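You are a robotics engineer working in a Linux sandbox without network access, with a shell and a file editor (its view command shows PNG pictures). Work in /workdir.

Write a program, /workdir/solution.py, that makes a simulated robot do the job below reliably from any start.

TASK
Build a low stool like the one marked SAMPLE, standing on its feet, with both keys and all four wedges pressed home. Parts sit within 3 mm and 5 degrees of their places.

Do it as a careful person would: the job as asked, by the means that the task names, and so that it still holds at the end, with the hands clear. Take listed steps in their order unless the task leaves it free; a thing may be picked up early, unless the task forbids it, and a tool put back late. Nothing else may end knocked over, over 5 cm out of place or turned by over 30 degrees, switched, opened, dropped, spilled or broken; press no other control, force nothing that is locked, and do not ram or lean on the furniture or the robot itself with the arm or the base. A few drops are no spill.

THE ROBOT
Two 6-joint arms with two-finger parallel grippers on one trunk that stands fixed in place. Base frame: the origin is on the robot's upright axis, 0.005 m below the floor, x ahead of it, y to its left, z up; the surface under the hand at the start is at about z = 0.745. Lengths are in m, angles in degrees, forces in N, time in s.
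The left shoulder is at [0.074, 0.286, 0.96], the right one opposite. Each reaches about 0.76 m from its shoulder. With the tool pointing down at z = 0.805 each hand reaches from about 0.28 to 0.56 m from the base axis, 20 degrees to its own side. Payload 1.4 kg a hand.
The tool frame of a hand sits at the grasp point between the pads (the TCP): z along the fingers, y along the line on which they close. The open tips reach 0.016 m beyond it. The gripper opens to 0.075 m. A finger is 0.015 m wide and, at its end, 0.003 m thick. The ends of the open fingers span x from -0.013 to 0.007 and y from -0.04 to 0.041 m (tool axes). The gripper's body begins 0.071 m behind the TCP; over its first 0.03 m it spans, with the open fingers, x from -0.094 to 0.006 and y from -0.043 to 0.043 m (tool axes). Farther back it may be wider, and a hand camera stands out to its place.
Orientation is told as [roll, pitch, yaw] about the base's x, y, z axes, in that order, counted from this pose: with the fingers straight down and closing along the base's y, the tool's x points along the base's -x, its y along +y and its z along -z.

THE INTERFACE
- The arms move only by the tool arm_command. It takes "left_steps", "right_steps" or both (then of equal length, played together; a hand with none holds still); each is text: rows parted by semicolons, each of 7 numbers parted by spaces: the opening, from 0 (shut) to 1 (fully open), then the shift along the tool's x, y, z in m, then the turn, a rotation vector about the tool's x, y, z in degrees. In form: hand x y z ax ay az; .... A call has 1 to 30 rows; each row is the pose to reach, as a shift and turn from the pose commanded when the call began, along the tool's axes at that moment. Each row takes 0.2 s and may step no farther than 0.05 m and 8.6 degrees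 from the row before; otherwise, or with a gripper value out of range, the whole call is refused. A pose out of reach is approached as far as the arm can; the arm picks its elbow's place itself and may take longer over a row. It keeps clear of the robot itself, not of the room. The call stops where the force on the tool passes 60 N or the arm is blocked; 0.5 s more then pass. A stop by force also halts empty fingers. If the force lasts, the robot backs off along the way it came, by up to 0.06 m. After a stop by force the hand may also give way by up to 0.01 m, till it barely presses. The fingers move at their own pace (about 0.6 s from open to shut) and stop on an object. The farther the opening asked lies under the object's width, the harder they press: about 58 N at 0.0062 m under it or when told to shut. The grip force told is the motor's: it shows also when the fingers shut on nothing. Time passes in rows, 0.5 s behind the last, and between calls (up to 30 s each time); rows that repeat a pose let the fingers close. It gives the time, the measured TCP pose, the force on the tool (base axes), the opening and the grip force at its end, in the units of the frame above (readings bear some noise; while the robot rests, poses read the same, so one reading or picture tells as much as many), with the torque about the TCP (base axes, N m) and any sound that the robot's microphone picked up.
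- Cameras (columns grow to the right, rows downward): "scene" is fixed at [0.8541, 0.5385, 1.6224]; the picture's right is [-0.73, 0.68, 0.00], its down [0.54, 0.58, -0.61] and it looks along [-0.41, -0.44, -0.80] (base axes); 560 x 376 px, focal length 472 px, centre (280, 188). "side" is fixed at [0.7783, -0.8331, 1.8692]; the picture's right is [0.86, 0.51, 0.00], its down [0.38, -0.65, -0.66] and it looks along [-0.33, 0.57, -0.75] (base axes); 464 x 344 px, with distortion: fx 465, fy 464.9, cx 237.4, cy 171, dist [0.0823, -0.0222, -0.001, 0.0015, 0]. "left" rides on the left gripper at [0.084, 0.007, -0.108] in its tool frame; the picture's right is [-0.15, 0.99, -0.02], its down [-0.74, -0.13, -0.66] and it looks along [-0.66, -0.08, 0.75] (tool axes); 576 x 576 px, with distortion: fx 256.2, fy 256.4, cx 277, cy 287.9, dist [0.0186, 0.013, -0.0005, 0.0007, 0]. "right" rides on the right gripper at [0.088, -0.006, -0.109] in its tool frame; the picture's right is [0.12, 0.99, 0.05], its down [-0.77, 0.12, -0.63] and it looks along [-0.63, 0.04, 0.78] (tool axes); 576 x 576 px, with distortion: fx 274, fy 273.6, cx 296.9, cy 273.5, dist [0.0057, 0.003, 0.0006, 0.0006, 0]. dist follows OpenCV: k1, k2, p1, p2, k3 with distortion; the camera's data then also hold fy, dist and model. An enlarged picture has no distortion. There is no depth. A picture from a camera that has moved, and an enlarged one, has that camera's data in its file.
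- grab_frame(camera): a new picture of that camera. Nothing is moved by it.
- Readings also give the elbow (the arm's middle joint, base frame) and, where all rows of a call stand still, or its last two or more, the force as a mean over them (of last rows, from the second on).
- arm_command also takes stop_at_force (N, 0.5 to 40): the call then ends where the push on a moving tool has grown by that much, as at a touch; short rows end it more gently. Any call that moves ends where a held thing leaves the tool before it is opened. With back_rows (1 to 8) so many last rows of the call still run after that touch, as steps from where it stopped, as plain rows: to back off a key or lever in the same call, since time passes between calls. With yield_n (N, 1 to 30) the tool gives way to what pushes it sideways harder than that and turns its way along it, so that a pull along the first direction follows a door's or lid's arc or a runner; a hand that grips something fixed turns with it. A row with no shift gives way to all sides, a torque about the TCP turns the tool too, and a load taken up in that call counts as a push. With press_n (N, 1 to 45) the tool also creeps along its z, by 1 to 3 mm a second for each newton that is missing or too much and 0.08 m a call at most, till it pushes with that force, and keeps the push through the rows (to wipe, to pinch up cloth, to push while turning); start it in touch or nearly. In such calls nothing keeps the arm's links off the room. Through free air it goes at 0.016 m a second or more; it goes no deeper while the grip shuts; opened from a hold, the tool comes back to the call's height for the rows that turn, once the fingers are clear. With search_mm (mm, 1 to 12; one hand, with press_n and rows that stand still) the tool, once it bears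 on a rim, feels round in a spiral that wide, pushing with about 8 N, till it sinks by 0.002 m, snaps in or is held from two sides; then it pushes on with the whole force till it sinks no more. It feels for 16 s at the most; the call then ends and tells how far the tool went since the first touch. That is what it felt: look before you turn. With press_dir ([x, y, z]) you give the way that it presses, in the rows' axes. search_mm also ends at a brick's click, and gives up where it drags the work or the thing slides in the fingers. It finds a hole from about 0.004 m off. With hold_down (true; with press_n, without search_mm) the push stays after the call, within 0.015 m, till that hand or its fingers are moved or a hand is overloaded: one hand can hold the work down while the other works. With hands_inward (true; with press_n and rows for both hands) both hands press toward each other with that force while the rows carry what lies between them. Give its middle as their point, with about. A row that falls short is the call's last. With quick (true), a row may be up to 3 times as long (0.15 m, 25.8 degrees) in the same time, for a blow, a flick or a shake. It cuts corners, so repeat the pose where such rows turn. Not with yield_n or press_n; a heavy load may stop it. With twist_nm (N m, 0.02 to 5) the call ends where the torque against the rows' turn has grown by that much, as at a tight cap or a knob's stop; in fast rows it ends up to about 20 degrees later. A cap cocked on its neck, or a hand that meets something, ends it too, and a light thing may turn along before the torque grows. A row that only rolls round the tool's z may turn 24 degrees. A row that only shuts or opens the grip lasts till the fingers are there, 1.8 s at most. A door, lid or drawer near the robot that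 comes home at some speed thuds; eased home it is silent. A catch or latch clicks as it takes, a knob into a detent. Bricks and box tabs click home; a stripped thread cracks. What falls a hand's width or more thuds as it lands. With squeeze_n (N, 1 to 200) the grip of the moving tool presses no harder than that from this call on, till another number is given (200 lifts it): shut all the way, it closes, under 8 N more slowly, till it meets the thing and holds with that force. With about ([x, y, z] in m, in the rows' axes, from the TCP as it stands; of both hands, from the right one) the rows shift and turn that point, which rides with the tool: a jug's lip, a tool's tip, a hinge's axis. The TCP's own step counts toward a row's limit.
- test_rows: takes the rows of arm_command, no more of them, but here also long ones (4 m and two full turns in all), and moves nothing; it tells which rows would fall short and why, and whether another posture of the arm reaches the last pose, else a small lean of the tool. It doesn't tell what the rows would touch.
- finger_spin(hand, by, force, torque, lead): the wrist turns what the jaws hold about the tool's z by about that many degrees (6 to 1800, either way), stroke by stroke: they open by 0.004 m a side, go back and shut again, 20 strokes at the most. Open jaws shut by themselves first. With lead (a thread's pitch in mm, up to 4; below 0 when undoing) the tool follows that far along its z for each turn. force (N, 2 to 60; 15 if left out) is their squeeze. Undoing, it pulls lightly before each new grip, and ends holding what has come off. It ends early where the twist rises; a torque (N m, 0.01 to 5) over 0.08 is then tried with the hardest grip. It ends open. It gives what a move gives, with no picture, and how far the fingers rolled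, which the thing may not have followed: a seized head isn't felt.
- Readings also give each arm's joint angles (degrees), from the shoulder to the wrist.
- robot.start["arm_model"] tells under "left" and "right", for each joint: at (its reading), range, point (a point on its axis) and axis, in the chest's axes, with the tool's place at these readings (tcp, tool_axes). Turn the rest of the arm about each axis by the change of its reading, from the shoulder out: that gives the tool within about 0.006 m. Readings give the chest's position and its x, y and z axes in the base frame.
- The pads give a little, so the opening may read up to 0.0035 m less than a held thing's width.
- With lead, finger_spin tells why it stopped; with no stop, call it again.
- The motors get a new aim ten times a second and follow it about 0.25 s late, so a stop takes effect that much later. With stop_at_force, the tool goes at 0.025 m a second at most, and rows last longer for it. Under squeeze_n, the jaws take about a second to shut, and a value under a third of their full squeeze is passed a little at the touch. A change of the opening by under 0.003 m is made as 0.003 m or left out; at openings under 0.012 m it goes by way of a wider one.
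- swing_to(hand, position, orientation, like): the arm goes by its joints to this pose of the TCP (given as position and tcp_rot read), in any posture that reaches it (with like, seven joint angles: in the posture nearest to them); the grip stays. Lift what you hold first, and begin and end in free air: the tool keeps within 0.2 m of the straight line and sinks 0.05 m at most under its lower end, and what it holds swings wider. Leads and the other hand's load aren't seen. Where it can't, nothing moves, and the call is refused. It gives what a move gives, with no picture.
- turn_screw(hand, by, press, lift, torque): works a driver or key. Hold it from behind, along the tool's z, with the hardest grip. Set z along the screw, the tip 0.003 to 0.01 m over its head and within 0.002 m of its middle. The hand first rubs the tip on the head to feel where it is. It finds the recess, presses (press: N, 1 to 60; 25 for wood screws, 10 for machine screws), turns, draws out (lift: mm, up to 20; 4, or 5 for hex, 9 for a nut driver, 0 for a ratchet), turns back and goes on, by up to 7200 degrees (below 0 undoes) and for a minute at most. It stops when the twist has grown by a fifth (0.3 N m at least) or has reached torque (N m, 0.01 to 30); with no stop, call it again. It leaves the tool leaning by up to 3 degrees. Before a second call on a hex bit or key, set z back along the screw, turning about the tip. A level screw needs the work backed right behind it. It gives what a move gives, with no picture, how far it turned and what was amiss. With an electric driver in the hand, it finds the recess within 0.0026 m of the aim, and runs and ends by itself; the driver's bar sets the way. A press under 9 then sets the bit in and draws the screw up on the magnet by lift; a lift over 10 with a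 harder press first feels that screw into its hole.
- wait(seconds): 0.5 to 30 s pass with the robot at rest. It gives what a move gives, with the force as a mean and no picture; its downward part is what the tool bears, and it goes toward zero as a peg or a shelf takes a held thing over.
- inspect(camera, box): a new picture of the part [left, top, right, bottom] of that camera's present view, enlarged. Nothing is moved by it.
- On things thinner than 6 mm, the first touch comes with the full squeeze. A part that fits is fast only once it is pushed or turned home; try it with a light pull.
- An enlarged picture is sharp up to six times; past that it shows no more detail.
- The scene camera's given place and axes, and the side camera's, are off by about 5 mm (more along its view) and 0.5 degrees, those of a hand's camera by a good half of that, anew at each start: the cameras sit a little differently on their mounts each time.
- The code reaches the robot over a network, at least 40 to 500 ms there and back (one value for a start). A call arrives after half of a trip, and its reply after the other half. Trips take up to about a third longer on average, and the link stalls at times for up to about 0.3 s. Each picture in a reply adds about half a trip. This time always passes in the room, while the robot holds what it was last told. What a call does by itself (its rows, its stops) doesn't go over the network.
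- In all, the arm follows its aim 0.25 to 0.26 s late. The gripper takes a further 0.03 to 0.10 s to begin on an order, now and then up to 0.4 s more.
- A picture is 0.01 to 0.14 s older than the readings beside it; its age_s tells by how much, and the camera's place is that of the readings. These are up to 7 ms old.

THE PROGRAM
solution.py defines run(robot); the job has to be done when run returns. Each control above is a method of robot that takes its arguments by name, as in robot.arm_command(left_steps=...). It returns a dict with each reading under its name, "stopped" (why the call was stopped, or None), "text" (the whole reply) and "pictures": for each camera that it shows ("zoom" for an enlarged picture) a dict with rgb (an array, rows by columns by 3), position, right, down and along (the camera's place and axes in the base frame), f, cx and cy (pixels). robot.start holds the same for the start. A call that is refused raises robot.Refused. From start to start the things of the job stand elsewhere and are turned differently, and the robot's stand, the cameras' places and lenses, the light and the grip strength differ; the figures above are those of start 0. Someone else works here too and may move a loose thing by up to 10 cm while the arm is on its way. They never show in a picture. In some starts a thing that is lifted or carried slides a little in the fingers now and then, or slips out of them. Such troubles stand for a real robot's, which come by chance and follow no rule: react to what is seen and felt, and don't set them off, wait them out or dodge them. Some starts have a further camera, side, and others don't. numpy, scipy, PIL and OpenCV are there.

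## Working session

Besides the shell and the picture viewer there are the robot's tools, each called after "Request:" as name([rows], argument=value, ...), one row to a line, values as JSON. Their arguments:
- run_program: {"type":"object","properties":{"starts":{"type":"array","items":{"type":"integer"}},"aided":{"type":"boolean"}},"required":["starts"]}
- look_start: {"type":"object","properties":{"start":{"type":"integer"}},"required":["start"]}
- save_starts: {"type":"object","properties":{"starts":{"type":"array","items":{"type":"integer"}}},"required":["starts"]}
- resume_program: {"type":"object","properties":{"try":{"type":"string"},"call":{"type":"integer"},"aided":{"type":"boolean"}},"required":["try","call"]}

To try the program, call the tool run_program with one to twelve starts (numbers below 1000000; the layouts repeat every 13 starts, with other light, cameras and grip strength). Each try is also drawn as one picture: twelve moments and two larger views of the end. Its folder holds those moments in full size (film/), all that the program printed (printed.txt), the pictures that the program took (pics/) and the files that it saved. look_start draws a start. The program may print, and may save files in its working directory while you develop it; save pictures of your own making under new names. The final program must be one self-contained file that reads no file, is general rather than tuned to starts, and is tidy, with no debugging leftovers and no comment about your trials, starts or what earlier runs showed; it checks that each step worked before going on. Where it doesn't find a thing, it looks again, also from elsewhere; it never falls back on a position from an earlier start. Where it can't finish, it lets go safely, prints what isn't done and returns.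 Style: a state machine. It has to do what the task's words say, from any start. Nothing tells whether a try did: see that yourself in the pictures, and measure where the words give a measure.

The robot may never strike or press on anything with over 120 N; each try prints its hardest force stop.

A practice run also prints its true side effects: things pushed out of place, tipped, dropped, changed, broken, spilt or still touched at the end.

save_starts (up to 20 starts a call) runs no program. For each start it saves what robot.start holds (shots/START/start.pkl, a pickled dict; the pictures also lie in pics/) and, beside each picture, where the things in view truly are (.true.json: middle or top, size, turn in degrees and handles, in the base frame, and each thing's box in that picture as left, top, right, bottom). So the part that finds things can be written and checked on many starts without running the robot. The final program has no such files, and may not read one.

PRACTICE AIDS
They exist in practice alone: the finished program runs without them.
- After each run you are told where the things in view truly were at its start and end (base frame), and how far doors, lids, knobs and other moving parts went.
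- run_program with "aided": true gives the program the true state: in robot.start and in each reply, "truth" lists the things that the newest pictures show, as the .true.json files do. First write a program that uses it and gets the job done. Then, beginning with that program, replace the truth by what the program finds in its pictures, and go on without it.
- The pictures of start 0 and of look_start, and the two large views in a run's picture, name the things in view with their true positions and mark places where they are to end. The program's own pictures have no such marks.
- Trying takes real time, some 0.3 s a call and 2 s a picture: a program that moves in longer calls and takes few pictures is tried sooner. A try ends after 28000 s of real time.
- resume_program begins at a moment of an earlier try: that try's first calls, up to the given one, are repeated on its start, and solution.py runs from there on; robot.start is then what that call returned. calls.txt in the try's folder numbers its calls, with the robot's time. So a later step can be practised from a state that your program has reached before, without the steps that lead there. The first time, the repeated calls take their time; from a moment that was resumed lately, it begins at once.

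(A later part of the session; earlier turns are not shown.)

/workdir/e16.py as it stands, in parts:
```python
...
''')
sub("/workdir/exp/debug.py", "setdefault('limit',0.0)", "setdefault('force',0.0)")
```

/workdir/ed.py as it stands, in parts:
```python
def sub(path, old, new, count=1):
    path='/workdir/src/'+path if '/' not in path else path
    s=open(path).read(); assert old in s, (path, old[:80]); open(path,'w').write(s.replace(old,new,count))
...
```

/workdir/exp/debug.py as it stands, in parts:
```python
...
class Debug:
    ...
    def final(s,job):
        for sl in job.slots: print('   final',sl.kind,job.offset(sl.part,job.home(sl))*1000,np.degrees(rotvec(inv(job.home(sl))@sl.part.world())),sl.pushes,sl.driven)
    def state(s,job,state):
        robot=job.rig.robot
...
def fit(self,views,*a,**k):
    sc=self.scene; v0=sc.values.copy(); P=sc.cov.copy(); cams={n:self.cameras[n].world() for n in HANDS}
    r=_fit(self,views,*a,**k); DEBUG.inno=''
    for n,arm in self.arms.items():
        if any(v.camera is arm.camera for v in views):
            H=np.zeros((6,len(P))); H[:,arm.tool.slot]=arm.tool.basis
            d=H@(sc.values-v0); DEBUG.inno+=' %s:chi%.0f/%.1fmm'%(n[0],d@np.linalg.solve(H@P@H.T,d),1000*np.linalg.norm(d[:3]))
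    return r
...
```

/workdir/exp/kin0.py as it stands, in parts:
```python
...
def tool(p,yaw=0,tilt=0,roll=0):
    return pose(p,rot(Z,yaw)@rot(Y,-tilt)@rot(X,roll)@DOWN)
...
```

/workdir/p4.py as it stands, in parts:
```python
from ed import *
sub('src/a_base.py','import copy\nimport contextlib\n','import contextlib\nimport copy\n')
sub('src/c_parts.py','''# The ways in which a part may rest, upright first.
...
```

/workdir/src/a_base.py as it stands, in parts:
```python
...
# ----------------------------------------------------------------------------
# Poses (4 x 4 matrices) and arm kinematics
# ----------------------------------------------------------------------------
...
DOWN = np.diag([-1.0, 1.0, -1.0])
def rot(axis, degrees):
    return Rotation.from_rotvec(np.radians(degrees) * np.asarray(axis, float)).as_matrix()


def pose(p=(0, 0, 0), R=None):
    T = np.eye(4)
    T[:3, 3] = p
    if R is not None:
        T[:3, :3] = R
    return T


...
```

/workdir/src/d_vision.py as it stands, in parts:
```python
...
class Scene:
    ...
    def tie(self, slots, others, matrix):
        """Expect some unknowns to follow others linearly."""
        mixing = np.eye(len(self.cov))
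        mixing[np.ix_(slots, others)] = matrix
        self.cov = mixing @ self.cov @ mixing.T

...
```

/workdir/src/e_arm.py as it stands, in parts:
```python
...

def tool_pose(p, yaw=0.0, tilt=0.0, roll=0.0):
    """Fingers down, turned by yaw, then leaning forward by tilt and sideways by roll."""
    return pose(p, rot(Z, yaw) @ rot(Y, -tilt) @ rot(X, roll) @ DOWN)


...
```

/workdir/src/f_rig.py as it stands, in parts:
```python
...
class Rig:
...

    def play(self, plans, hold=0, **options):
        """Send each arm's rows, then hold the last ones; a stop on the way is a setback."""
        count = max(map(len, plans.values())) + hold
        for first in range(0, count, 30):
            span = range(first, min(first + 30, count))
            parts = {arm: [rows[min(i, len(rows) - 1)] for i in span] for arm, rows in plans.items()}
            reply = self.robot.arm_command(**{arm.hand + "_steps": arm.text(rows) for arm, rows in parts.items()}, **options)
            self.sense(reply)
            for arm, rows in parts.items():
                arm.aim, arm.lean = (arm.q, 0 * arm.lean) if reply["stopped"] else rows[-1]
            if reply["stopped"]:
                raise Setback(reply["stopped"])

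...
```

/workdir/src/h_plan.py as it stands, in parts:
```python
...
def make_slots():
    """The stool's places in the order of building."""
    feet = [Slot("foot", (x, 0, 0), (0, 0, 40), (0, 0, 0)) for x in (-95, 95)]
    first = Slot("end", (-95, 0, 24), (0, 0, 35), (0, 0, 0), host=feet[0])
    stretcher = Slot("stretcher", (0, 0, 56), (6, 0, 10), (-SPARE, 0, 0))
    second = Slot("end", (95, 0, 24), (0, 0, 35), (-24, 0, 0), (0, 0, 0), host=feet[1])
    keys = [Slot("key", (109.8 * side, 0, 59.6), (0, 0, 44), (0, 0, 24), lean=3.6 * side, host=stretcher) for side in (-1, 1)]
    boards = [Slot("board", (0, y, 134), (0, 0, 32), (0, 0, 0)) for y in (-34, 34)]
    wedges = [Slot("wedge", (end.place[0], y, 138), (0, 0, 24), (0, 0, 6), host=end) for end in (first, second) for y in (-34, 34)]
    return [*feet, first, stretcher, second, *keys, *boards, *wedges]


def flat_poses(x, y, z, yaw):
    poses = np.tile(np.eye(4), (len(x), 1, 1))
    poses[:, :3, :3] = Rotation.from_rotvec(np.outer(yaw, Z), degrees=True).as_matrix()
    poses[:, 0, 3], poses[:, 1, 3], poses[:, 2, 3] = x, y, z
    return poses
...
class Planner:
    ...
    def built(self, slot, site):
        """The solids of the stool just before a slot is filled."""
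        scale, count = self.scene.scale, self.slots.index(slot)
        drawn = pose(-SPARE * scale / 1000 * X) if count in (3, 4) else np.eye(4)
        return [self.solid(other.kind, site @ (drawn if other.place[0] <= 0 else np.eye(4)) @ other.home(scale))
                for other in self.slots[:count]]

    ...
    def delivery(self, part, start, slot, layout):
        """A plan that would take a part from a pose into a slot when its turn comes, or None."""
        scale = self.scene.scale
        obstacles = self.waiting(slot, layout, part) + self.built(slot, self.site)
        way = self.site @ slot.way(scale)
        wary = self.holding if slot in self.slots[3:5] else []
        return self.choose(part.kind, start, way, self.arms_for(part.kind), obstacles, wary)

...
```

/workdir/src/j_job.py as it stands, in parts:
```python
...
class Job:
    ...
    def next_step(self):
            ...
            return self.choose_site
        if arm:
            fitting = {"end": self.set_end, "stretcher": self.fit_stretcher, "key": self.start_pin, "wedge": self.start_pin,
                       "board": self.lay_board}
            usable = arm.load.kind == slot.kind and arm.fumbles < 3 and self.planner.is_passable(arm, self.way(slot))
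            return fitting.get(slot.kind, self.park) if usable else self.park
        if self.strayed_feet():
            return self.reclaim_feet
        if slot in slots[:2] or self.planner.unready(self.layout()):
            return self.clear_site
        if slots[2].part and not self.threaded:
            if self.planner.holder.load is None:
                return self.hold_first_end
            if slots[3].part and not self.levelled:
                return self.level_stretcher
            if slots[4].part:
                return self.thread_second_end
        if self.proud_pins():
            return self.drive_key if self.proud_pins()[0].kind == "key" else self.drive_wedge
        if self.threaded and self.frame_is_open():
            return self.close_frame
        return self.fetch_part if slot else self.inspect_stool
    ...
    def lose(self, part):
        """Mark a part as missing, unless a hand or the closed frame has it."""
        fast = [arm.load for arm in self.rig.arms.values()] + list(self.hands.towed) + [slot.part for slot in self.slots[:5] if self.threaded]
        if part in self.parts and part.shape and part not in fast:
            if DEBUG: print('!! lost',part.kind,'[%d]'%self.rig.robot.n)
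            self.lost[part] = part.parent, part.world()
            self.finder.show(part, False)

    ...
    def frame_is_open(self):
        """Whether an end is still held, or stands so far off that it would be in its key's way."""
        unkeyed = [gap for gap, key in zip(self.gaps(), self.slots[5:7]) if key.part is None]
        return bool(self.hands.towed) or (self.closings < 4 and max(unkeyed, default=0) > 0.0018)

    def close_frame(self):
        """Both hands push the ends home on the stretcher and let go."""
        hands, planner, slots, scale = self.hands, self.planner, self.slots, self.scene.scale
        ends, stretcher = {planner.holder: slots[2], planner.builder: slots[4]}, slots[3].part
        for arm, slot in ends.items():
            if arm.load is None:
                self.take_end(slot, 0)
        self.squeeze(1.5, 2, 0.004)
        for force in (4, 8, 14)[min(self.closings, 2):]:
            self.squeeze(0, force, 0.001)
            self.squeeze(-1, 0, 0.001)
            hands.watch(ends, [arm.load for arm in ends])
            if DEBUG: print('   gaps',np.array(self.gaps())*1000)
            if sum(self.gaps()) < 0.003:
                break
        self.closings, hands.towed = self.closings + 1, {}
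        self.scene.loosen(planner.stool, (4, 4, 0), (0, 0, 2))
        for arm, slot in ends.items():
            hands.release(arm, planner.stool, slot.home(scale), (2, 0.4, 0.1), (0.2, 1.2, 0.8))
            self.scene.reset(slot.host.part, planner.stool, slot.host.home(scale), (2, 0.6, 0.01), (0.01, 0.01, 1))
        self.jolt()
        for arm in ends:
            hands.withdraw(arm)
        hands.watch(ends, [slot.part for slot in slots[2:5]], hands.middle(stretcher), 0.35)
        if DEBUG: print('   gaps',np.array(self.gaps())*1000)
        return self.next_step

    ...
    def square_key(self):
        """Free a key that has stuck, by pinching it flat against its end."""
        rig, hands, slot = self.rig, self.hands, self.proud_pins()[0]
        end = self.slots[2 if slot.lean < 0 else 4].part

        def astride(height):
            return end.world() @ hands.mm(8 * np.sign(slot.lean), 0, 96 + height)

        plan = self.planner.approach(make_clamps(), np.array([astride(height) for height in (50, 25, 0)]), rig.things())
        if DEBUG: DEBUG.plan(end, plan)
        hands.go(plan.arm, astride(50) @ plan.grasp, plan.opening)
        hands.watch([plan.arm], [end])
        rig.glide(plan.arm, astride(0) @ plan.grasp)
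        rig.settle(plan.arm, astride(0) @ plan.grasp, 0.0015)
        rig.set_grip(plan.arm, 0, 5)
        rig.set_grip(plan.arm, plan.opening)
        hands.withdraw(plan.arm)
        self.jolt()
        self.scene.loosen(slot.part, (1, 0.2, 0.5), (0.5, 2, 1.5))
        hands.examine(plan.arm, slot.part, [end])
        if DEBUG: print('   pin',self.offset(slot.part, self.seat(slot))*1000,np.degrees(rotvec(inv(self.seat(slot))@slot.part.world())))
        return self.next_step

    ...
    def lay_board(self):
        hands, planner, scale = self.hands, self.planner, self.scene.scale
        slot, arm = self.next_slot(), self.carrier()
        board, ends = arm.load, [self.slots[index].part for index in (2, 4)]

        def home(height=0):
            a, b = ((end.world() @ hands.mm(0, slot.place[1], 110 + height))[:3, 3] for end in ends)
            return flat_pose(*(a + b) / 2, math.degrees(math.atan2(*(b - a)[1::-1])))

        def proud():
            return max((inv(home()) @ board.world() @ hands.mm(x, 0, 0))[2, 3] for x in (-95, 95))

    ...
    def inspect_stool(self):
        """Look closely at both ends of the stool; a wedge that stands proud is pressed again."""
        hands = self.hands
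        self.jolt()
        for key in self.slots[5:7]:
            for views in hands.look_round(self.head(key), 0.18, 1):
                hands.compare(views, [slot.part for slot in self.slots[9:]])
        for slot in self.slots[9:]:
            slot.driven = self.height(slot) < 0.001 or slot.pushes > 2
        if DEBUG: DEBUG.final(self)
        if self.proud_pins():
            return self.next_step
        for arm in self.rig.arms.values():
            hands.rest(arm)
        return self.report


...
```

```bash
cd /workdir && cat src/d_vision.py
```

```text
# ----------------------------------------------------------------------------
# Pictures and the scene estimate
# ----------------------------------------------------------------------------


def camera_pose(data):
    u, _, vt = np.linalg.svd(np.column_stack([data["right"], data["down"], data["along"]]))
    return pose(data["position"], u @ vt)


def lookup(image, points):
    """Bilinear values of an image at an array of (column, row) points."""
    grid = points.reshape(len(points), -1, 2).astype(np.float32)
    values = [cv2.remap(image, part, None, cv2.INTER_LINEAR, borderMode=cv2.BORDER_REPLICATE)
              for part in np.array_split(grid, len(grid) // 30000 + 1)]
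    return np.concatenate(values).reshape(points.shape[:-1] + image.shape[2:])


class View:
    """A picture without distortion, tied to the node of its camera."""

    def __init__(self, data, camera):
        self.camera = camera
        self.focal = np.array([data["f"], data.get("fy", data["f"])], float)
        self.centre = np.array([data["cx"], data["cy"]], float) - 0.5
        rgb = np.ascontiguousarray(data["rgb"])
        shown = np.full(rgb.shape[:2], 255, np.uint8)
        if data.get("dist") is not None:
            K = np.array([[self.focal[0], 0, self.centre[0]], [0, self.focal[1], self.centre[1]], [0, 0, 1]])
            rgb, shown = (cv2.undistort(image, K, np.asarray(data["dist"], float)) for image in (rgb, shown))
        self.border = cv2.distanceTransform(np.pad(shown[1:-1, 1:-1] // 255, 1), cv2.DIST_C, 3)
        self.rgb = rgb
        self.size = np.array(rgb.shape[1::-1])
        red, green, blue = np.moveaxis(rgb.astype(np.float32), 2, 0)
        self.colour = np.dstack([(red + green + blue) / 3, 1.5 * (red - green), 0.7 * (green - blue)])
        # High on wood and low on the bench, whatever the exposure and the colour cast.
        self.wood = 3.0 * np.log((red + 25) / (green + 25)) + 0.6 * np.log(red + 25)
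        self._slopes = {}

    def frozen(self):
        """The same picture, its camera staying where it is now."""
        view = copy.copy(self)
        view.camera, view._slopes = Node(self.camera.kind, None, self.camera.world()), {}
        return view

    def project(self, points):
        """Pixels of points given in the camera's own axes."""
        return self.centre + self.focal * points[..., :2] / np.maximum(points[..., 2:], 1e-3)

    def rays(self, pixels):
        return np.concatenate([(pixels - self.centre) / self.focal, np.ones(pixels.shape[:-1] + (1,))], -1)

    def inside(self, pixels, margin=0.0):
        column, row = np.moveaxis(np.clip(pixels, 0, self.size - 1).astype(int), -1, 0)
        return self.border[row, column] > margin

    def slopes(self, blur):
        """Steps of woodiness and of brightness along columns and rows, at a blur in pixels."""
        if blur not in self._slopes:
            layers = cv2.GaussianBlur(np.dstack([self.wood, np.log(self.colour[..., 0] + 25)]), (0, 0), blur)
            steps = [cv2.Sobel(layers, cv2.CV_32F, dx, 1 - dx, ksize=3) * (2.5 * blur / 8) for dx in (1, 0)]
            self._slopes[blur] = np.dstack(steps)
        return self._slopes[blur]


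class Node:
    """A frame in the scene, posed against its parent; with a shape, it is a thing whose place is known."""

    def __init__(self, kind, parent, T, shape=None, stuff=None):
        self.kind, self.parent, self.T, self.shape, self.stuff = kind, parent, T, shape, stuff
        self.slot, self.basis = None, np.eye(6)

    @property
    def tracked(self):
        return self.shape is not None and self.stuff != "robot"

    def world(self):
        return self.T if self.parent is None else self.parent.world() @ self.T

    def chain(self):
        return [self] + ([] if self.parent is None else self.parent.chain())


class Marks:
    """Points on the visible edges of things in one view, as arrays of equal length."""

    def __init__(self, **arrays):
        self.__dict__.update(arrays)

    def __len__(self):
        return len(self.pixel)

    def __getitem__(self, which):
        return Marks(**{name: values[which] for name, values in self.__dict__.items()})


class Scene:
    """The poses of things, hands and cameras and the parts' scale, with their joint covariance."""

    def __init__(self, scale, scale_spread):
        self.nodes = []
        self.scale = scale
        self.values = np.zeros(1)
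        self.cov = np.array([[scale_spread ** 2]])

    # -- bookkeeping ---------------------------------------------------------

    def reserve(self, spreads):
        """Add plain unknowns to the estimate and return their slots."""
        start = len(self.cov)
        self.cov = np.pad(self.cov, (0, len(spreads)))
        self.cov[start:, start:] = np.diag(np.square(spreads))
        self.values = np.pad(self.values, (0, len(spreads)))
        return np.arange(start, len(self.cov))

    def tie(self, slots, others, matrix):
        """Expect some unknowns to follow others linearly."""
        mixing = np.eye(len(self.cov))
        mixing[np.ix_(slots, others)] = matrix
        self.cov = mixing @ self.cov @ mixing.T

    @staticmethod
    def spread(millimetres, degrees):
        return np.r_[np.broadcast_to(millimetres, 3) / 1000, np.radians(np.broadcast_to(degrees, 3))]

    def add(self, node, millimetres=None, degrees=None):
        if millimetres is not None:
            node.slot = self.reserve(self.spread(millimetres, degrees))
        self.nodes.append(node)
        return node

    def loosen(self, node, millimetres, degrees, axes=None):
        """Allow that a node has moved along and about its own axes, or those of some pose."""
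        R = np.eye(3) if axes is None else node.world()[:3, :3].T @ axes[:3, :3]
        root = np.kron(np.eye(2), R) * self.spread(millimetres, degrees)
        self.cov[np.ix_(node.slot, node.slot)] += root @ root.T

    def reset(self, node, parent, T, millimetres, degrees, axes=None):
        """Forget what was known of a node and pose it afresh."""
        node.parent, node.T = parent, T
        self.cov[node.slot, :] = self.cov[:, node.slot] = 0
        self.loosen(node, millimetres, degrees, axes)

    def family(self, root):
        return [node for node in self.nodes if root in node.chain()]

    def size_of(self, node):
        return 1.0 if node.stuff == "robot" else self.scale

    def solid(self, node, T=None):
        return Solid(node.shape, self.size_of(node), node.world() if T is None else T)

    def snapshot(self):
        return [node.T for node in self.nodes], self.scale, self.values

    def restore(self, base, step=None):
        poses, self.scale, self.values = base
        if step is not None:
            self.scale, self.values = self.scale + step[0], self.values + step
        for node, T in zip(self.nodes, poses):
            if step is not None and node.slot is not None:
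                twist = node.basis @ step[node.slot]
                T = T @ pose(twist[:3], turned(twist[3:]))
            node.T = T

    def motion(self, node, points):
        """How points fixed to a node move in the world with each unknown."""
        result = np.zeros((len(points), 3, len(self.cov)))
        for link in node.chain():
            if link.slot is not None:
                T = link.world()
                swept = np.cross(T[:3, :3].T, (points - T[:3, 3])[:, None]).transpose(0, 2, 1)
                result[:, :, link.slot] = T[:3, :3] @ link.basis[:3] + swept @ link.basis[3:]
        return result

    # -- what a view should show ---------------------------------------------

    def cast(self, view, pixels):
        """Depth, index of the thing (-1 for none) and surface normal behind each pixel."""
        camera = view.camera.world()
        rays = view.rays(pixels) @ camera[:3, :3].T
        lengths = np.linalg.norm(rays, axis=1)
        depth, owner = np.full(len(rays), np.inf), np.full(len(rays), -1)
        normal = np.tile(Z, (len(rays), 1))
        for index, node in enumerate(self.nodes):
            if node.shape is None:
                continue
            T, size = node.world(), self.size_of(node)
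            offset = apply(T, node.shape.middle * size) - camera[:3, 3]
            reach = offset @ offset - (node.shape.radius * size) ** 2
            near = np.flatnonzero((rays @ offset / lengths > math.sqrt(max(reach, 0))) | (reach < 0))
            if len(near):
                t, n = node.shape.cast(apply(inv(T), camera[:3, 3]) / size, rays[near] @ T[:3, :3] / size)
                first = t < depth[near]
                hit = near[first]
                depth[hit], owner[hit], normal[hit] = t[first], index, n[first] @ T[:3, :3].T
        return depth, owner, normal

    def marks(self, view, spacing=6.0):
        """Sample the edges that the view should show, with their response to the unknowns."""
        camera = view.camera.world()
        back = inv(camera)
        owner, edge, where, points, heading = [], [], [], [], []
        for index, node in enumerate(self.nodes):
            if not node.tracked:
                continue
            ends = apply(back @ node.world(), node.shape.edges * self.size_of(node))
            pixels = view.project(ends)
            lengths = np.linalg.norm(pixels[:, 1] - pixels[:, 0], axis=1)
            shown = np.all((pixels.max(1) > 0) & (pixels.min(1) < view.size), axis=1) & (ends[..., 2].max(1) > 0.03)
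            counts = np.where(shown & (lengths > 3), np.clip(lengths / spacing, 1, 150), 0).astype(int)
            which = np.repeat(np.arange(len(ends)), counts)
            t = (np.arange(len(which)) - np.repeat(np.cumsum(counts) - counts, counts) + 0.5) / counts[which]
            owner.append(np.full(len(which), index))
            edge.append(which)
            where.append(t)
            heading.append(ends[which, 1] - ends[which, 0])
            points.append(ends[which, 0] + t[:, None] * heading[-1])
        m = Marks(owner=np.concatenate(owner), edge=np.concatenate(edge), where=np.concatenate(where),
                  point=np.vstack(points), heading=np.vstack(heading), pixel=view.project(np.vstack(points)))
        m = m[view.inside(m.pixel, 5) & (m.point[:, 2] > 0.03)]
        m = m[self.cast(view, m.pixel)[0] > m.point[:, 2] - 0.0006]
        m.tangent = view.project(m.point + 1e-3 * m.heading) - m.pixel
        m.tangent /= np.linalg.norm(m.tangent, axis=1, keepdims=True)
        m.normal = m.tangent[:, ::-1] * (-1, 1)
        m = self._classify(view, m)
        world = apply(camera, m.point)
        lens = np.zeros((len(m), 2, 3))
        lens[:, 0, 0], lens[:, 1, 1] = view.focal[:, None] / m.point[:, 2]
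        lens[:, :, 2] = -(m.pixel - view.centre) / m.point[:, 2:]
        moved = -self.motion(view.camera, world)
        for index in np.unique(m.owner):
            node, own = self.nodes[index], m.owner == index
            moved[own] += self.motion(node, world[own])
            moved[own, :, 0] = (world[own] - node.world()[:3, 3]) / self.scale
        m.flow = lens @ camera[:3, :3].T @ moved
        m.across = np.einsum("ni,nij->nj", m.normal, m.flow)
        return m

    def _classify(self, view, m):
        """Keep the marks that part two unlike surfaces; say which side is wood or lit."""
        offsets = np.array([-2.5, -0.4, 0.4, 2.5])[:, None, None]
        depth, owner, normal = self.cast(view, (m.pixel + offsets * m.normal).reshape(-1, 2))
        depth, owner, normal = depth.reshape(4, -1), owner.reshape(4, -1), normal.reshape(4, -1, 3)
        stuff = np.array([node.stuff for node in self.nodes] + ["bench"], object)[owner]
        alike = (owner[:-1] == owner[1:]) & (np.sum(normal[:-1] * normal[1:], axis=2) > 0.9)
        steady = alike | ((owner[:-1] == owner[1:]) & (stuff[1:] == "robot"))
        jump = np.abs(np.minimum(depth[1], 9) - np.minimum(depth[2], 9)) > 0.004
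        dark = np.array([node.kind in PINS for node in self.nodes] + [False])[owner]
        pale = ~dark & ((stuff == "wood") | (stuff == "rack"))
        paler, lit = (dark[1] & pale[2]) * 1.0 - (dark[2] & pale[1]), normal[2, :, 2] - normal[1, :, 2]
        m.wood = np.where(paler == 0, (stuff[2] == "wood") * 1.0 - (stuff[1] == "wood"), 0.0)
        m.lit = np.sign(paler + np.where((stuff[1] == stuff[2]) & ~jump & (np.abs(lit) > 0.5), np.sign(lit), 0.0))
        m.bold = (m.wood != 0) | (paler != 0)
        m.clean = steady[0] & steady[2]
        masked = (stuff == "robot") & (depth < m.point[:, 2])
        return m[(~alike[1] | jump) & ~masked.any(0)]

    # -- coarse search -------------------------------------------------------

    @staticmethod
    def _scores(view, m, shifts, blur):
        """How well each set of shifted marks lies on steps of the picture."""
        pixels = m.pixel + shifts
        slopes = lookup(view.slopes(blur), pixels)
        across = slopes[..., :2] * m.normal[:, :1] + slopes[..., 2:] * m.normal[:, 1:]
        along = slopes[..., :2] * m.tangent[:, :1] + slopes[..., 2:] * m.tangent[:, 1:]
        outline = across[..., 0] * m.wood
        outline = (outline - 0.5 * np.abs(along[..., 0])) / (np.abs(outline) + np.abs(along[..., 0]) + 0.35)
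        crease = np.abs(across[..., 1]) * np.where(across[..., 1] * m.lit < 0, 0.4, 1.0)
        crease = 0.6 * (crease - 0.7 * np.abs(along[..., 1])) / (crease + np.abs(along[..., 1]) + 0.15)
        return np.sum(np.where(m.wood != 0, outline, crease) * view.inside(pixels), axis=1)

    def search(self, sights, cov):
        """The step of the unknowns, within their covariance, that lays each view's marks best on its picture."""
        sights = [(view, m[np.unique(np.linspace(0, len(m) - 1, 260).astype(int))]) for view, m in sights if len(m)]
        if not sights:
            return np.zeros(len(cov))
        across = np.vstack([m.across for _, m in sights])
        variances, axes = np.linalg.eigh(cov)
        root = axes * np.sqrt(np.maximum(variances, 0))
        _, gains, modes = np.linalg.svd(across @ root / math.sqrt(len(across)), full_matrices=False)
        count = min(6, int(np.sum(gains > 0.5)))
        if count == 0 or gains[0] < 0.9:
            return np.zeros(len(cov))
        gains, basis = gains[:count], root @ modes[:count].T
        flows = [(m.flow @ basis).reshape(-1, count).T.astype(np.float32) for _, m in sights]

        def rate(guesses, blur):
            scores = [self._scores(view, m, (guesses.astype(np.float32) @ flow).reshape(len(guesses), -1, 2), blur)
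                      for (view, m), flow in zip(sights, flows)]
            far = np.linalg.norm(guesses, axis=1)
            return sum(scores) / len(across) - 0.003 * far ** 2 - 0.03 * np.maximum(far - 3.5, 0) ** 2

        blur = 1.5
        while np.prod(2 * np.round(2.8 * gains / (1.3 * blur)) + 1) > 3000:
            blur *= 2
        reaches = np.round(2.8 * gains / (1.3 * blur)).astype(int)
        grid = np.array(list(itertools.product(*[range(-r, r + 1) for r in reaches])), float)
        order = np.argsort(-rate(grid * 1.3 * blur / gains, blur))
        seeds = []
        for cell in grid[order[:60]]:
            if len(seeds) < 4 and all(np.abs(cell - other).max() > 1 for other in seeds):
                seeds.append(cell)
        guesses = np.array(seeds + [np.zeros(count)]) * 1.3 * blur / gains
        moves = np.vstack([np.zeros(count), np.eye(count), -np.eye(count)]) / gains
        while True:
            for stride in (0.8, 0.8, 0.8, 0.4, 0.4, 0.4):
                tried = guesses[:, None] + moves * stride * blur
                rates = rate(tried.reshape(-1, count), blur).reshape(len(guesses), -1)
                gain = np.maximum(rates - rates[:, :1], 0)
                merged = guesses + (gain / np.maximum(gain.max(1, keepdims=True), 1e-9)) @ moves * stride * blur
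                tried = np.concatenate([tried, merged[:, None]], axis=1)
                rates = np.column_stack([rates, rate(merged, blur)])
                guesses = tried[np.arange(len(guesses)), rates.argmax(1)]
            if blur <= 1.5:
                return basis @ guesses[rates.max(1).argmax()]
            blur /= 2

    def seek(self, views, node):
        """Search for one thing in all views together, everything else staying where it is."""
        marks, own = [self.marks(view) for view in views], np.isin(np.arange(len(self.cov)), node.slot)
        sights = [(view, m[m.owner == self.nodes.index(node)]) for view, m in zip(views, marks)]
        return self.search(sights, self.cov * np.outer(own, own))

    # -- fine fit ------------------------------------------------------------

    @staticmethod
    def match(view, m, reach):
        """For each mark, the offset of the likeliest step across it, and how marked that step is."""
        steps = np.arange(-reach - 1.5, reach + 1.6, 0.5)
        line = m.pixel[:, None] + steps[:, None] * m.normal[:, None]
        colour = np.mean([lookup(view.colour, line + k * m.tangent[:, None]) for k in (-2, -1, 0, 1, 2)], axis=0)
        change = colour[:, 4:] + colour[:, 3:-1] - colour[:, 1:-3] - colour[:, :-4]
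        steps = steps[2:-2]
        size = np.linalg.norm(change, axis=2)
        contrast = size / (colour[:, 2:-2, 0] + 30)
        woody = lookup(view.wood, line[:, 4:]) - lookup(view.wood, line[:, :-4])
        sense = np.where(woody * m.wood[:, None] < 0, 0.15, 1.0) * np.where(change[..., 0] * m.lit[:, None] < 0, 0.4, 1.0)
        peak = np.pad((size[:, 1:-1] >= size[:, :-2]) & (size[:, 1:-1] > size[:, 2:]), ((0, 0), (1, 1)))
        strength = peak * sense * contrast ** 2 / (contrast ** 2 + 0.2 ** 2)
        best = np.clip((strength * np.exp(-0.5 * (steps / (0.5 * reach)) ** 2)).argmax(1), 1, len(steps) - 2)
        rows = np.arange(len(m))
        before, at, after = (size[rows, best + k] for k in (-1, 0, 1))
        fraction = np.clip(0.5 * (before - after) / np.minimum(before - 2 * at + after, -1e-6), -0.5, 0.5)
        return steps[best] + 0.5 * fraction, strength[rows, best]

    def _weights(self, view, m, strength):
        """The information of each mark; marks along one edge share their errors."""
        _, line, counts = np.unique(m.owner * 1000 + m.edge, return_inverse=True, return_counts=True)
        variance = 0.3 ** 2 + (0.00012 * view.focal[0] / m.point[:, 2]) ** 2
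        return strength * np.where(m.clean, 1.0, 0.25) / variance / np.maximum(counts[line] / 3, 1)

    def _solve(self, views, base, step, reaches, skip=()):
        """Iterate the fit from a step; return the new step and the information gained."""
        for reach in reaches:
            self.restore(base, step)
            rows = []
            for view in views:
                m = self.marks(view)
                m = m[~np.isin(m.owner, skip)]
                if len(m):
                    offset, strength = self.match(view, m, reach)
                    rows.append((m.across, offset, self._weights(view, m, strength)))
            if not rows:
                return step, np.zeros_like(self.cov)
            J, offset, weight = (np.concatenate(column) for column in zip(*rows))
            target = offset + J @ step
            for width in (0.5 * reach, 0.35 * reach, 0.25 * reach):
                robust = weight / (1 + ((target - J @ step) / max(width, 0.7)) ** 2) ** 2
                information = J.T @ (J * robust[:, None])
                step = self.cov @ np.linalg.solve(np.eye(len(step)) + information @ self.cov, J.T @ (robust * target))
        return step, information

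    def agreement(self, views):
        """For each thing in view: the share of its marks that lie on a step, and their number."""
        tally = {}
        for view in views:
            m = self.marks(view)
            if len(m):
                offset, strength = self.match(view, m, 3.0)
                slack = np.maximum(1.0, 0.0003 * view.focal[0] / m.point[:, 2])
                good = (np.abs(offset) < slack) & (strength > 0.2)
                weight = np.where(m.bold, 1.0, 0.4) * np.where(m.clean, 1.0, 0.4)
                for index in np.unique(m.owner):
                    own = m.owner == index
                    tally[index] = tally.get(index, 0) + np.array([weight[own] @ good[own], weight[own].sum()])
        return {self.nodes[index]: (good / total, total) for index, (good, total) in tally.items()}

    def fit(self, views, step=None):
        """Update the estimate from pictures taken at one moment, with or without a first step; return each thing's agreement."""
        base = self.snapshot()
        if step is None:
            step, cov = np.zeros(len(self.cov)), self.cov
            for view in views:
                step, cov = self._lock_on(view, base, step, cov)
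        step, information = self._solve(views, base, step, (5.0, 3.0))
        self.restore(base, step)
        report = self.agreement(views)
        doubted = [self.nodes.index(node) for node, (share, _) in report.items() if share < 0.45]
        if doubted:
            step, information = self._solve(views, base, step, (3.0,), doubted)
            self.restore(base, step)
        self.cov = self._narrowed(self.cov, information)
        return report

    def measure(self, view, root):
        """Update the estimate from one thing alone that already lies on its picture."""
        base, skip = self.snapshot(), [index for index, node in enumerate(self.nodes) if root not in node.chain()]
        step, information = self._solve([view], base, np.zeros(len(self.cov)), (3.0,), skip)
        self.restore(base, step)
        self.cov = self._narrowed(self.cov, information)

    def _lock_on(self, view, base, step, cov):
        """Search for all things together, then for one after the other, each narrowing the next search."""
        self.restore(base, step)
        m = self.marks(view)
        if len(m) < 8:
            return step, cov
        own = [node.slot for node in view.camera.chain() if node.slot is not None]
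        shared = np.concatenate(own)
        camera_only = cov[:, shared] @ np.linalg.pinv(cov[np.ix_(shared, shared)], hermitian=True) @ cov[shared]
        jump = self.search([(view, m)], camera_only)
        if jump.any():
            step = step + jump
            cov = self._narrowed(cov, m.across.T @ m.across / (len(m) * 4.0 ** 2 / 6))
            self.restore(base, step)
            m = self.marks(view)
        start = step
        things, counts = np.unique(m.owner, return_counts=True)
        for index in things[np.argsort(-counts)]:
            part = m[m.owner == index]
            part.pixel = part.pixel + part.flow @ (step - start)
            if len(part) < 6:
                continue
            jump = self.search([(view, part)], cov)
            if jump.any():
                if self._scores(view, part, (part.flow @ jump)[None], 1.5)[0] > 0.2 * len(part):
                    step = step + jump
                    cov = self._narrowed(cov, part.across.T @ part.across / (len(part) * 1.5 ** 2 / 6))
        return step, cov

    @staticmethod
    def _narrowed(cov, information):
        cov = cov @ np.linalg.inv(np.eye(len(cov)) + information @ cov)
        return (cov + cov.T) / 2
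```

```bash
cd /workdir && cp -r src src_v7 && awk 'length>120 && length<=125 && !/if DEBUG/ {print FILENAME":"FNR": "$0}' src/*.py | sed 's/^src\///'; python3 -c "import black" 2>&1 | tail -1; cat lint.py | head -40
```

```text
c_parts.py:32:     trestle = [np.vstack(mirrored([toe], Y)) + (95, 0, 0), box(85, 105, -63, 63, 24, 134), box(105, 141, -12, 12, 63, 93),
d_vision.py:341:         sense = np.where(woody * m.wood[:, None] < 0, 0.15, 1.0) * np.where(change[..., 0] * m.lit[:, None] < 0, 0.4, 1.0)
e_arm.py:67:     """The elbow-up joint angles for a tool pose or a stack of them, whatever the limits; NaN beyond the arm's length."""
e_arm.py:112:         scene.tie(self.skew[:3], self.errors, -jacobian(hand, joint_frames(hand, inverse(hand, usual)), usual[:3, 3])[:3])
e_arm.py:217:         return lifted(T, -jacobian(self.hand, joint_frames(self.hand, self.joints()), point)[2] @ np.radians(lead)), lead
f_rig.py:13:     """A step didn't go as planned, perhaps because some thing isn't where it was; the job takes stock and tries again."""
f_rig.py:78:             middle = np.clip((lens["cx"] + lens["f"] * x / depth, lens["cy"] + lens["f"] * y / depth), half, size - half)
f_rig.py:99:             tools = np.array([tool_pose((*point[:2] + (x, y), self.floor() + 0.22), yaw, tilt) for x, y, yaw, tilt in draws])
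f_rig.py:207:                 stops = [displaced(arm, q, (level - T[2, 3]) * Z) for q, T in zip((start, goal), ends) if level > T[2, 3]]
f_rig.py:234:             reply = self.robot.arm_command(**{arm.hand + "_steps": arm.text(rows) for arm, rows in parts.items()}, **options)
f_rig.py:256:         return arm.rows(np.vstack(legs), np.vstack([np.linspace(*pair, len(leg) + 1)[1:] for pair, leg in zip(leads, legs)]))
f_rig.py:280:         """Bear down step by step, to a height of the tool or up to a force; return the height asked for and the force."""
f_rig.py:309:             self.play({arm: [(aim, 0 * arm.lean) for aim in np.linspace(arm.aim, arm.q + rebound * (arm.q - arm.aim), 5)[1:]]
g_find.py:9:           "key rack": [("key", (x, 27.5, 4)) for x in (-25, 35)] + [("wedge", (x, -27.5, 8)) for x in (-72, -24, 24, 72)]}
g_find.py:39:     border = np.vstack([np.linspace(a, b, 40) for a, b in itertools.pairwise([(x, y), (-x, y), (-x, -y), (x, -y), (x, y)])])
g_find.py:74:         rests = [np.eye(3)] + [rot(Z, yaw) @ rest for rest in (RESTS[node.kind][1:] if fallen else ()) for yaw in (0, 180)]
g_find.py:93:         loose = [part for part in self.parts if part.kind in LOOSE or (part.kind == "end" and part.parent is self.rig.bench)]
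g_find.py:121:         mask = cv2.morphologyEx(np.uint8(self.timber(view, kind in PINS) > 0.3), cv2.MORPH_OPEN, np.ones((3, 3), np.uint8))
g_find.py:126:         points, areas = camera[:3, 3] + depths[:, None] * rays, stats[1:, cv2.CC_STAT_AREA] * (depths / view.focal[0]) ** 2
g_find.py:132:         """Poses near a point, turned in any way, at which a part lies within the stray wood of all views; best first."""
g_find.py:167:         """Look for a part near a point, however it lies: by its outline in some views and its edges in the present ones."""
g_find.py:190:         """The bench's edge toward the robot, as a pose on it whose y axis points inward. The racks stand square to it."""
g_find.py:243:             return sum(values.sum(1) / (np.abs(values).sum(1) + 0.25 * values.shape[1]) for values in (inner, -ring)) / 1.6
h_plan.py:76:         found.append((tool_pose((x / 1000, 0, 0), yaw, tilt) @ pose(np.negative(tip)), 0.0, (x / 6) ** 2 + (tilt / 32) ** 2))
h_plan.py:82:     found = [(tool_pose((0, 0, 0), yaw, tilt) @ pose(-PAD), 0.056, (tilt / 32) ** 2) for yaw in (90, 270) for tilt in TILTS]
h_plan.py:194:                        in zip(arm.strain(way[:, None] @ grasps.T, margin.leeway).max(0), *grasps) if np.isfinite(strain)]
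h_plan.py:242:         kinds, gone = {other.kind for other in self.slots[count:]}, [other.part for other in self.slots[:count]] + [part]
h_plan.py:247:         """A plan to take an end where it stands and bring it to its slot, shifted along the stool by some millimetres."""
h_plan.py:301:                 taking = np.min([self.taking_costs(arm, slot.kind, grasps, layout[part], self.waiting(slot, around, part))
h_plan.py:304:                 options.append(reach(arm, tools, placing + (np.minimum(taking, MOVE) if slot.kind in LOOSE else taking)))
h_plan.py:448:         bring = np.min([(lying[arm] + self.taking_costs(arm, kind, grasps, start, others)).min(1) for arm in arms], axis=0)
h_plan.py:460:             later = np.where(off_site > 0.022, np.max(onward, axis=0) + crowding + 0.05 / np.maximum(off_site, 0.01), np.inf)
h_plan.py:484:             costs = (self.taking_costs(arm, kind, grasps, start, others) + self.hand_costs(arm, grasps, spots[:1], [], 0.002)
h_plan.py:514:                 return Plan(arm, inv(start) @ swung[-1], grasp, width, FULL_OPENING, np.array([lifted(spot, 0.04), spot]))
i_skill.py:61:                  if point is not None and distance(camera.world(), pose(point)) > 1.1 * span and rig.sees(name, point, span)]
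i_skill.py:66:             if all(distance(arm.tool.T, T) < 0.0002 and angle_between(arm.tool.T, T) < 0.04 for arm, T in zip(arms, tools)):
i_skill.py:105:             if all(clearances(body, wary, 0.07)[0] > 0.06 for body, _ in arm.bodies([inverse(arm.hand, T)], FULL_OPENING)):
i_skill.py:246:         """Fetch a part and set it on the bench at the end of a plan's way; firmly, if it is to drop over an edge there."""
j_job.py:40:             self.progress, self.stalled = (progress, 0) if progress > self.progress else (self.progress, self.stalled + 1)
j_job.py:60:             fitting = {"end": self.set_end, "stretcher": self.fit_stretcher, "key": self.start_pin, "wedge": self.start_pin,
j_job.py:278:         lines = ["%s: %s" % (fault, ", ".join(thing.kind for thing in things)) for fault, things in faults.items() if things]
j_job.py:325:         homes = {end.host: self.home(end.host) for end in (self.slots[2], self.slots[4]) if end.host.part and not end.part}
j_job.py:643:         """Put shut fingertips just over a key or wedge; return the arm, and its tool's pose by the height over the head."""
ModuleNotFoundError: No module named 'black'
import symtable,builtins,ast,sys,re
src=open(sys.argv[1] if len(sys.argv)>1 else 'solution.py').read()
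top=symtable.symtable(src,'s','exec'); G={s.get_name() for s in top.get_symbols() if s.is_assigned() or s.is_imported()}|set(dir(builtins))
def walk(t):
    for s in t.get_symbols():
        if s.is_global() and s.is_referenced() and s.get_name() not in G: print('undefined',s.get_name(),'in',t.get_name())
    for c in t.get_children(): walk(c)
walk(top)
tree=ast.parse(src)
defined={n.name for n in ast.walk(tree) if isinstance(n,(ast.FunctionDef,ast.ClassDef))}|{n.attr for n in ast.walk(tree) if isinstance(n,ast.Attribute) and isinstance(n.ctx,ast.Store)}
for n in ast.walk(tree):
    if isinstance(n,ast.Attribute) and n.attr not in defined:
        b=n.value.id if isinstance(n.value,ast.Name) else n.value.attr if isinstance(n.value,ast.Attribute) else ''
        if b in('self','rig','hands','planner','finder','scene','arm','holder','slot') and n.attr not in('__dict__',): print('attr?',b,n.attr,n.lineno)
for n in ast.walk(tree):
    if isinstance(n,ast.FunctionDef):
        if len(re.findall(r'\b%s\b'%n.name,src))<2 and not n.name.startswith('__') and n.name not in('persistent_id','persistent_load','reducer_override'): print('unused def',n.name)
        st={x.id for x in ast.walk(n) if isinstance(x,ast.Name) and isinstance(x.ctx,ast.Store)}; ld={x.id for x in ast.walk(n) if isinstance(x,ast.Name) and isinstance(x.ctx,ast.Load)}
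        if st-ld-{'_'}: print('unused var',n.name,st-ld-{'_'})
for g in G-set(dir(builtins)):
    if len(re.findall(r'\b%s\b'%g,src))<2: print('unused global',g)
```

```bash
cd /workdir && python3 - <<'EOF'
import re,glob
from ed import *
for f in glob.glob('src/*.py'):
    s=open(f).read()
    for a,b in (('slots[2]','slots[FIRST]'),('slots[3]','slots[STRETCHER]'),('slots[4]','slots[SECOND]'),('slots[:2]','slots[FEET]'),('slots[5:7]','slots[KEYS]'),('slots[9:]','slots[WEDGES]'),('slots[:5]','slots[FRAME]'),('slots[3:5]','slots[THREADED]')):
        s=s.replace(a,b)
    if 'd_vision' in f or 'e_arm' in f:
        s=re.sub(r'\.slot\b','.unknowns',s)
    open(f,'w').write(s)
sub('d_vision.py','return their slots','return their indices')
sub('d_vision.py','def tie(self, slots, others','def tie(self, unknowns, others')
sub('d_vision.py','np.ix_(slots, others)','np.ix_(unknowns, others)')
sub('h_plan.py','''    return [*feet, first, stretcher, second, *keys, *boards, *wedges]
''','''    return [*feet, first, stretcher, second, *keys, *boards, *wedges]


# Where the slots stand in that order. The threaded ones are filled while the first end is held.
FIRST, STRETCHER, SECOND = 2, 3, 4
FEET, FRAME, THREADED, KEYS, WEDGES = slice(2), slice(5), slice(3, 5), slice(5, 7), slice(9, 13)
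''')
sub('h_plan.py','if count in (3, 4) else','if count in (STRETCHER, SECOND) else')
sub('j_job.py','slots[2:5]','slots[FIRST:SECOND + 1]')
sub('j_job.py','self.slots[2 if slot.lean < 0 else 4]','self.slots[FIRST if slot.lean < 0 else SECOND]')
sub('j_job.py','for index in (2, 4)]','for index in (FIRST, SECOND)]')
sub('e_arm.py','''def tool_pose(p, yaw=0.0, tilt=0.0, roll=0.0):
    """Fingers down, turned by yaw, then leaning forward by tilt and sideways by roll."""
    return pose(p, rot(Z, yaw) @ rot(Y, -tilt) @ rot(X, roll) @ DOWN)''','''def tool_pose(p, yaw=0.0, tilt=0.0):
    """Fingers down, turned by yaw, then leaning forward by tilt."""
    return pose(p, rot(Z, yaw) @ rot(Y, -tilt) @ DOWN)''')
sub('a_base.py','# Poses (4 x 4 matrices) and arm kinematics','# Poses (4 x 4 matrices)')
sub('f_rig.py','def play(self, plans, hold=0, **options):','def play(self, plans, hold=0):')
sub('f_rig.py','for arm, rows in parts.items()}, **options)','for arm, rows in parts.items()})')
s=open('exp/debug.py').read().replace('arm.tool.slot','arm.tool.unknowns').replace("    for sl in job.slots:\n        sl.__dict__.setdefault","    for n in job.scene.nodes:\n        if 'slot' in n.__dict__: n.unknowns=n.__dict__.pop('slot')\n    for sl in job.slots:\n        sl.__dict__.setdefault")
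open('exp/debug.py','w').write(s)
EOF
grep -n "play(" src/*.py | cut -c1-140; grep -n "slots\[[0-9]" src/*.py | cut -c1-150;  awk 'length>120 && !/if DEBUG/ {print FILENAME":"FNR}' src/*.py | wc -l; awk 'length>120 && !/if DEBUG/ && /FIRST|SECOND|STRETCHER|THREADED|FRAME|KEYS|WEDGES|FEET|unknowns/ {print FILENAME":"FNR": "$0}' src/*.py
```

```text
src/f_rig.py:228:    def play(self, plans, hold=0):
src/f_rig.py:247:        self.play({arm: arm.rows([q for stop in stops for q in (stop, stop)])}, 2)
src/f_rig.py:259:        self.play({arm: self.line(arm, poses, step, leads)}, 2)
src/f_rig.py:265:        self.play({arm: [rows[i * len(rows) // count] for i in range(count)] for arm, rows in plans.items()}, 2)
src/f_rig.py:309:            self.play({arm: [(aim, 0 * arm.lean) for aim in np.linspace(arm.aim, arm.q + rebound * (arm.q - arm.aim), 5)[1:
src/f_rig.py:316:        self.play({arm: [(arm.aim, arm.lean)]}, hold)
src/h_plan.py:409:            way, others = self.site @ slot.way(self.scene.scale), self.waiting(self.slots[0], layout, part)
src/h_plan.py:450:        others, margin = self.waiting(self.slots[0], layout, part), MARGINS[rest_of(kind, start) > 0]
src/h_plan.py:480:        grasps, others = self.grasps(kind, start), self.waiting(self.slots[0], layout, part)
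src/h_plan.py:501:        grasps, others = self.grasps(kind, start), self.waiting(self.slots[0], layout, part)
79
src/j_job.py:152:         fast = [arm.load for arm in self.rig.arms.values()] + list(self.hands.towed) + [slot.part for slot in self.slots[FRAME] if self.threaded]
src/j_job.py:325:         homes = {end.host: self.home(end.host) for end in (self.slots[FIRST], self.slots[SECOND]) if end.host.part and not end.part}
src/j_job.py:500:         return [np.sign(slot.place[0]) * (inv(self.home(slot, self.slots[STRETCHER])) @ slot.part.world() @ self.hands.mm(0, 0, 54))[0, 3]
```

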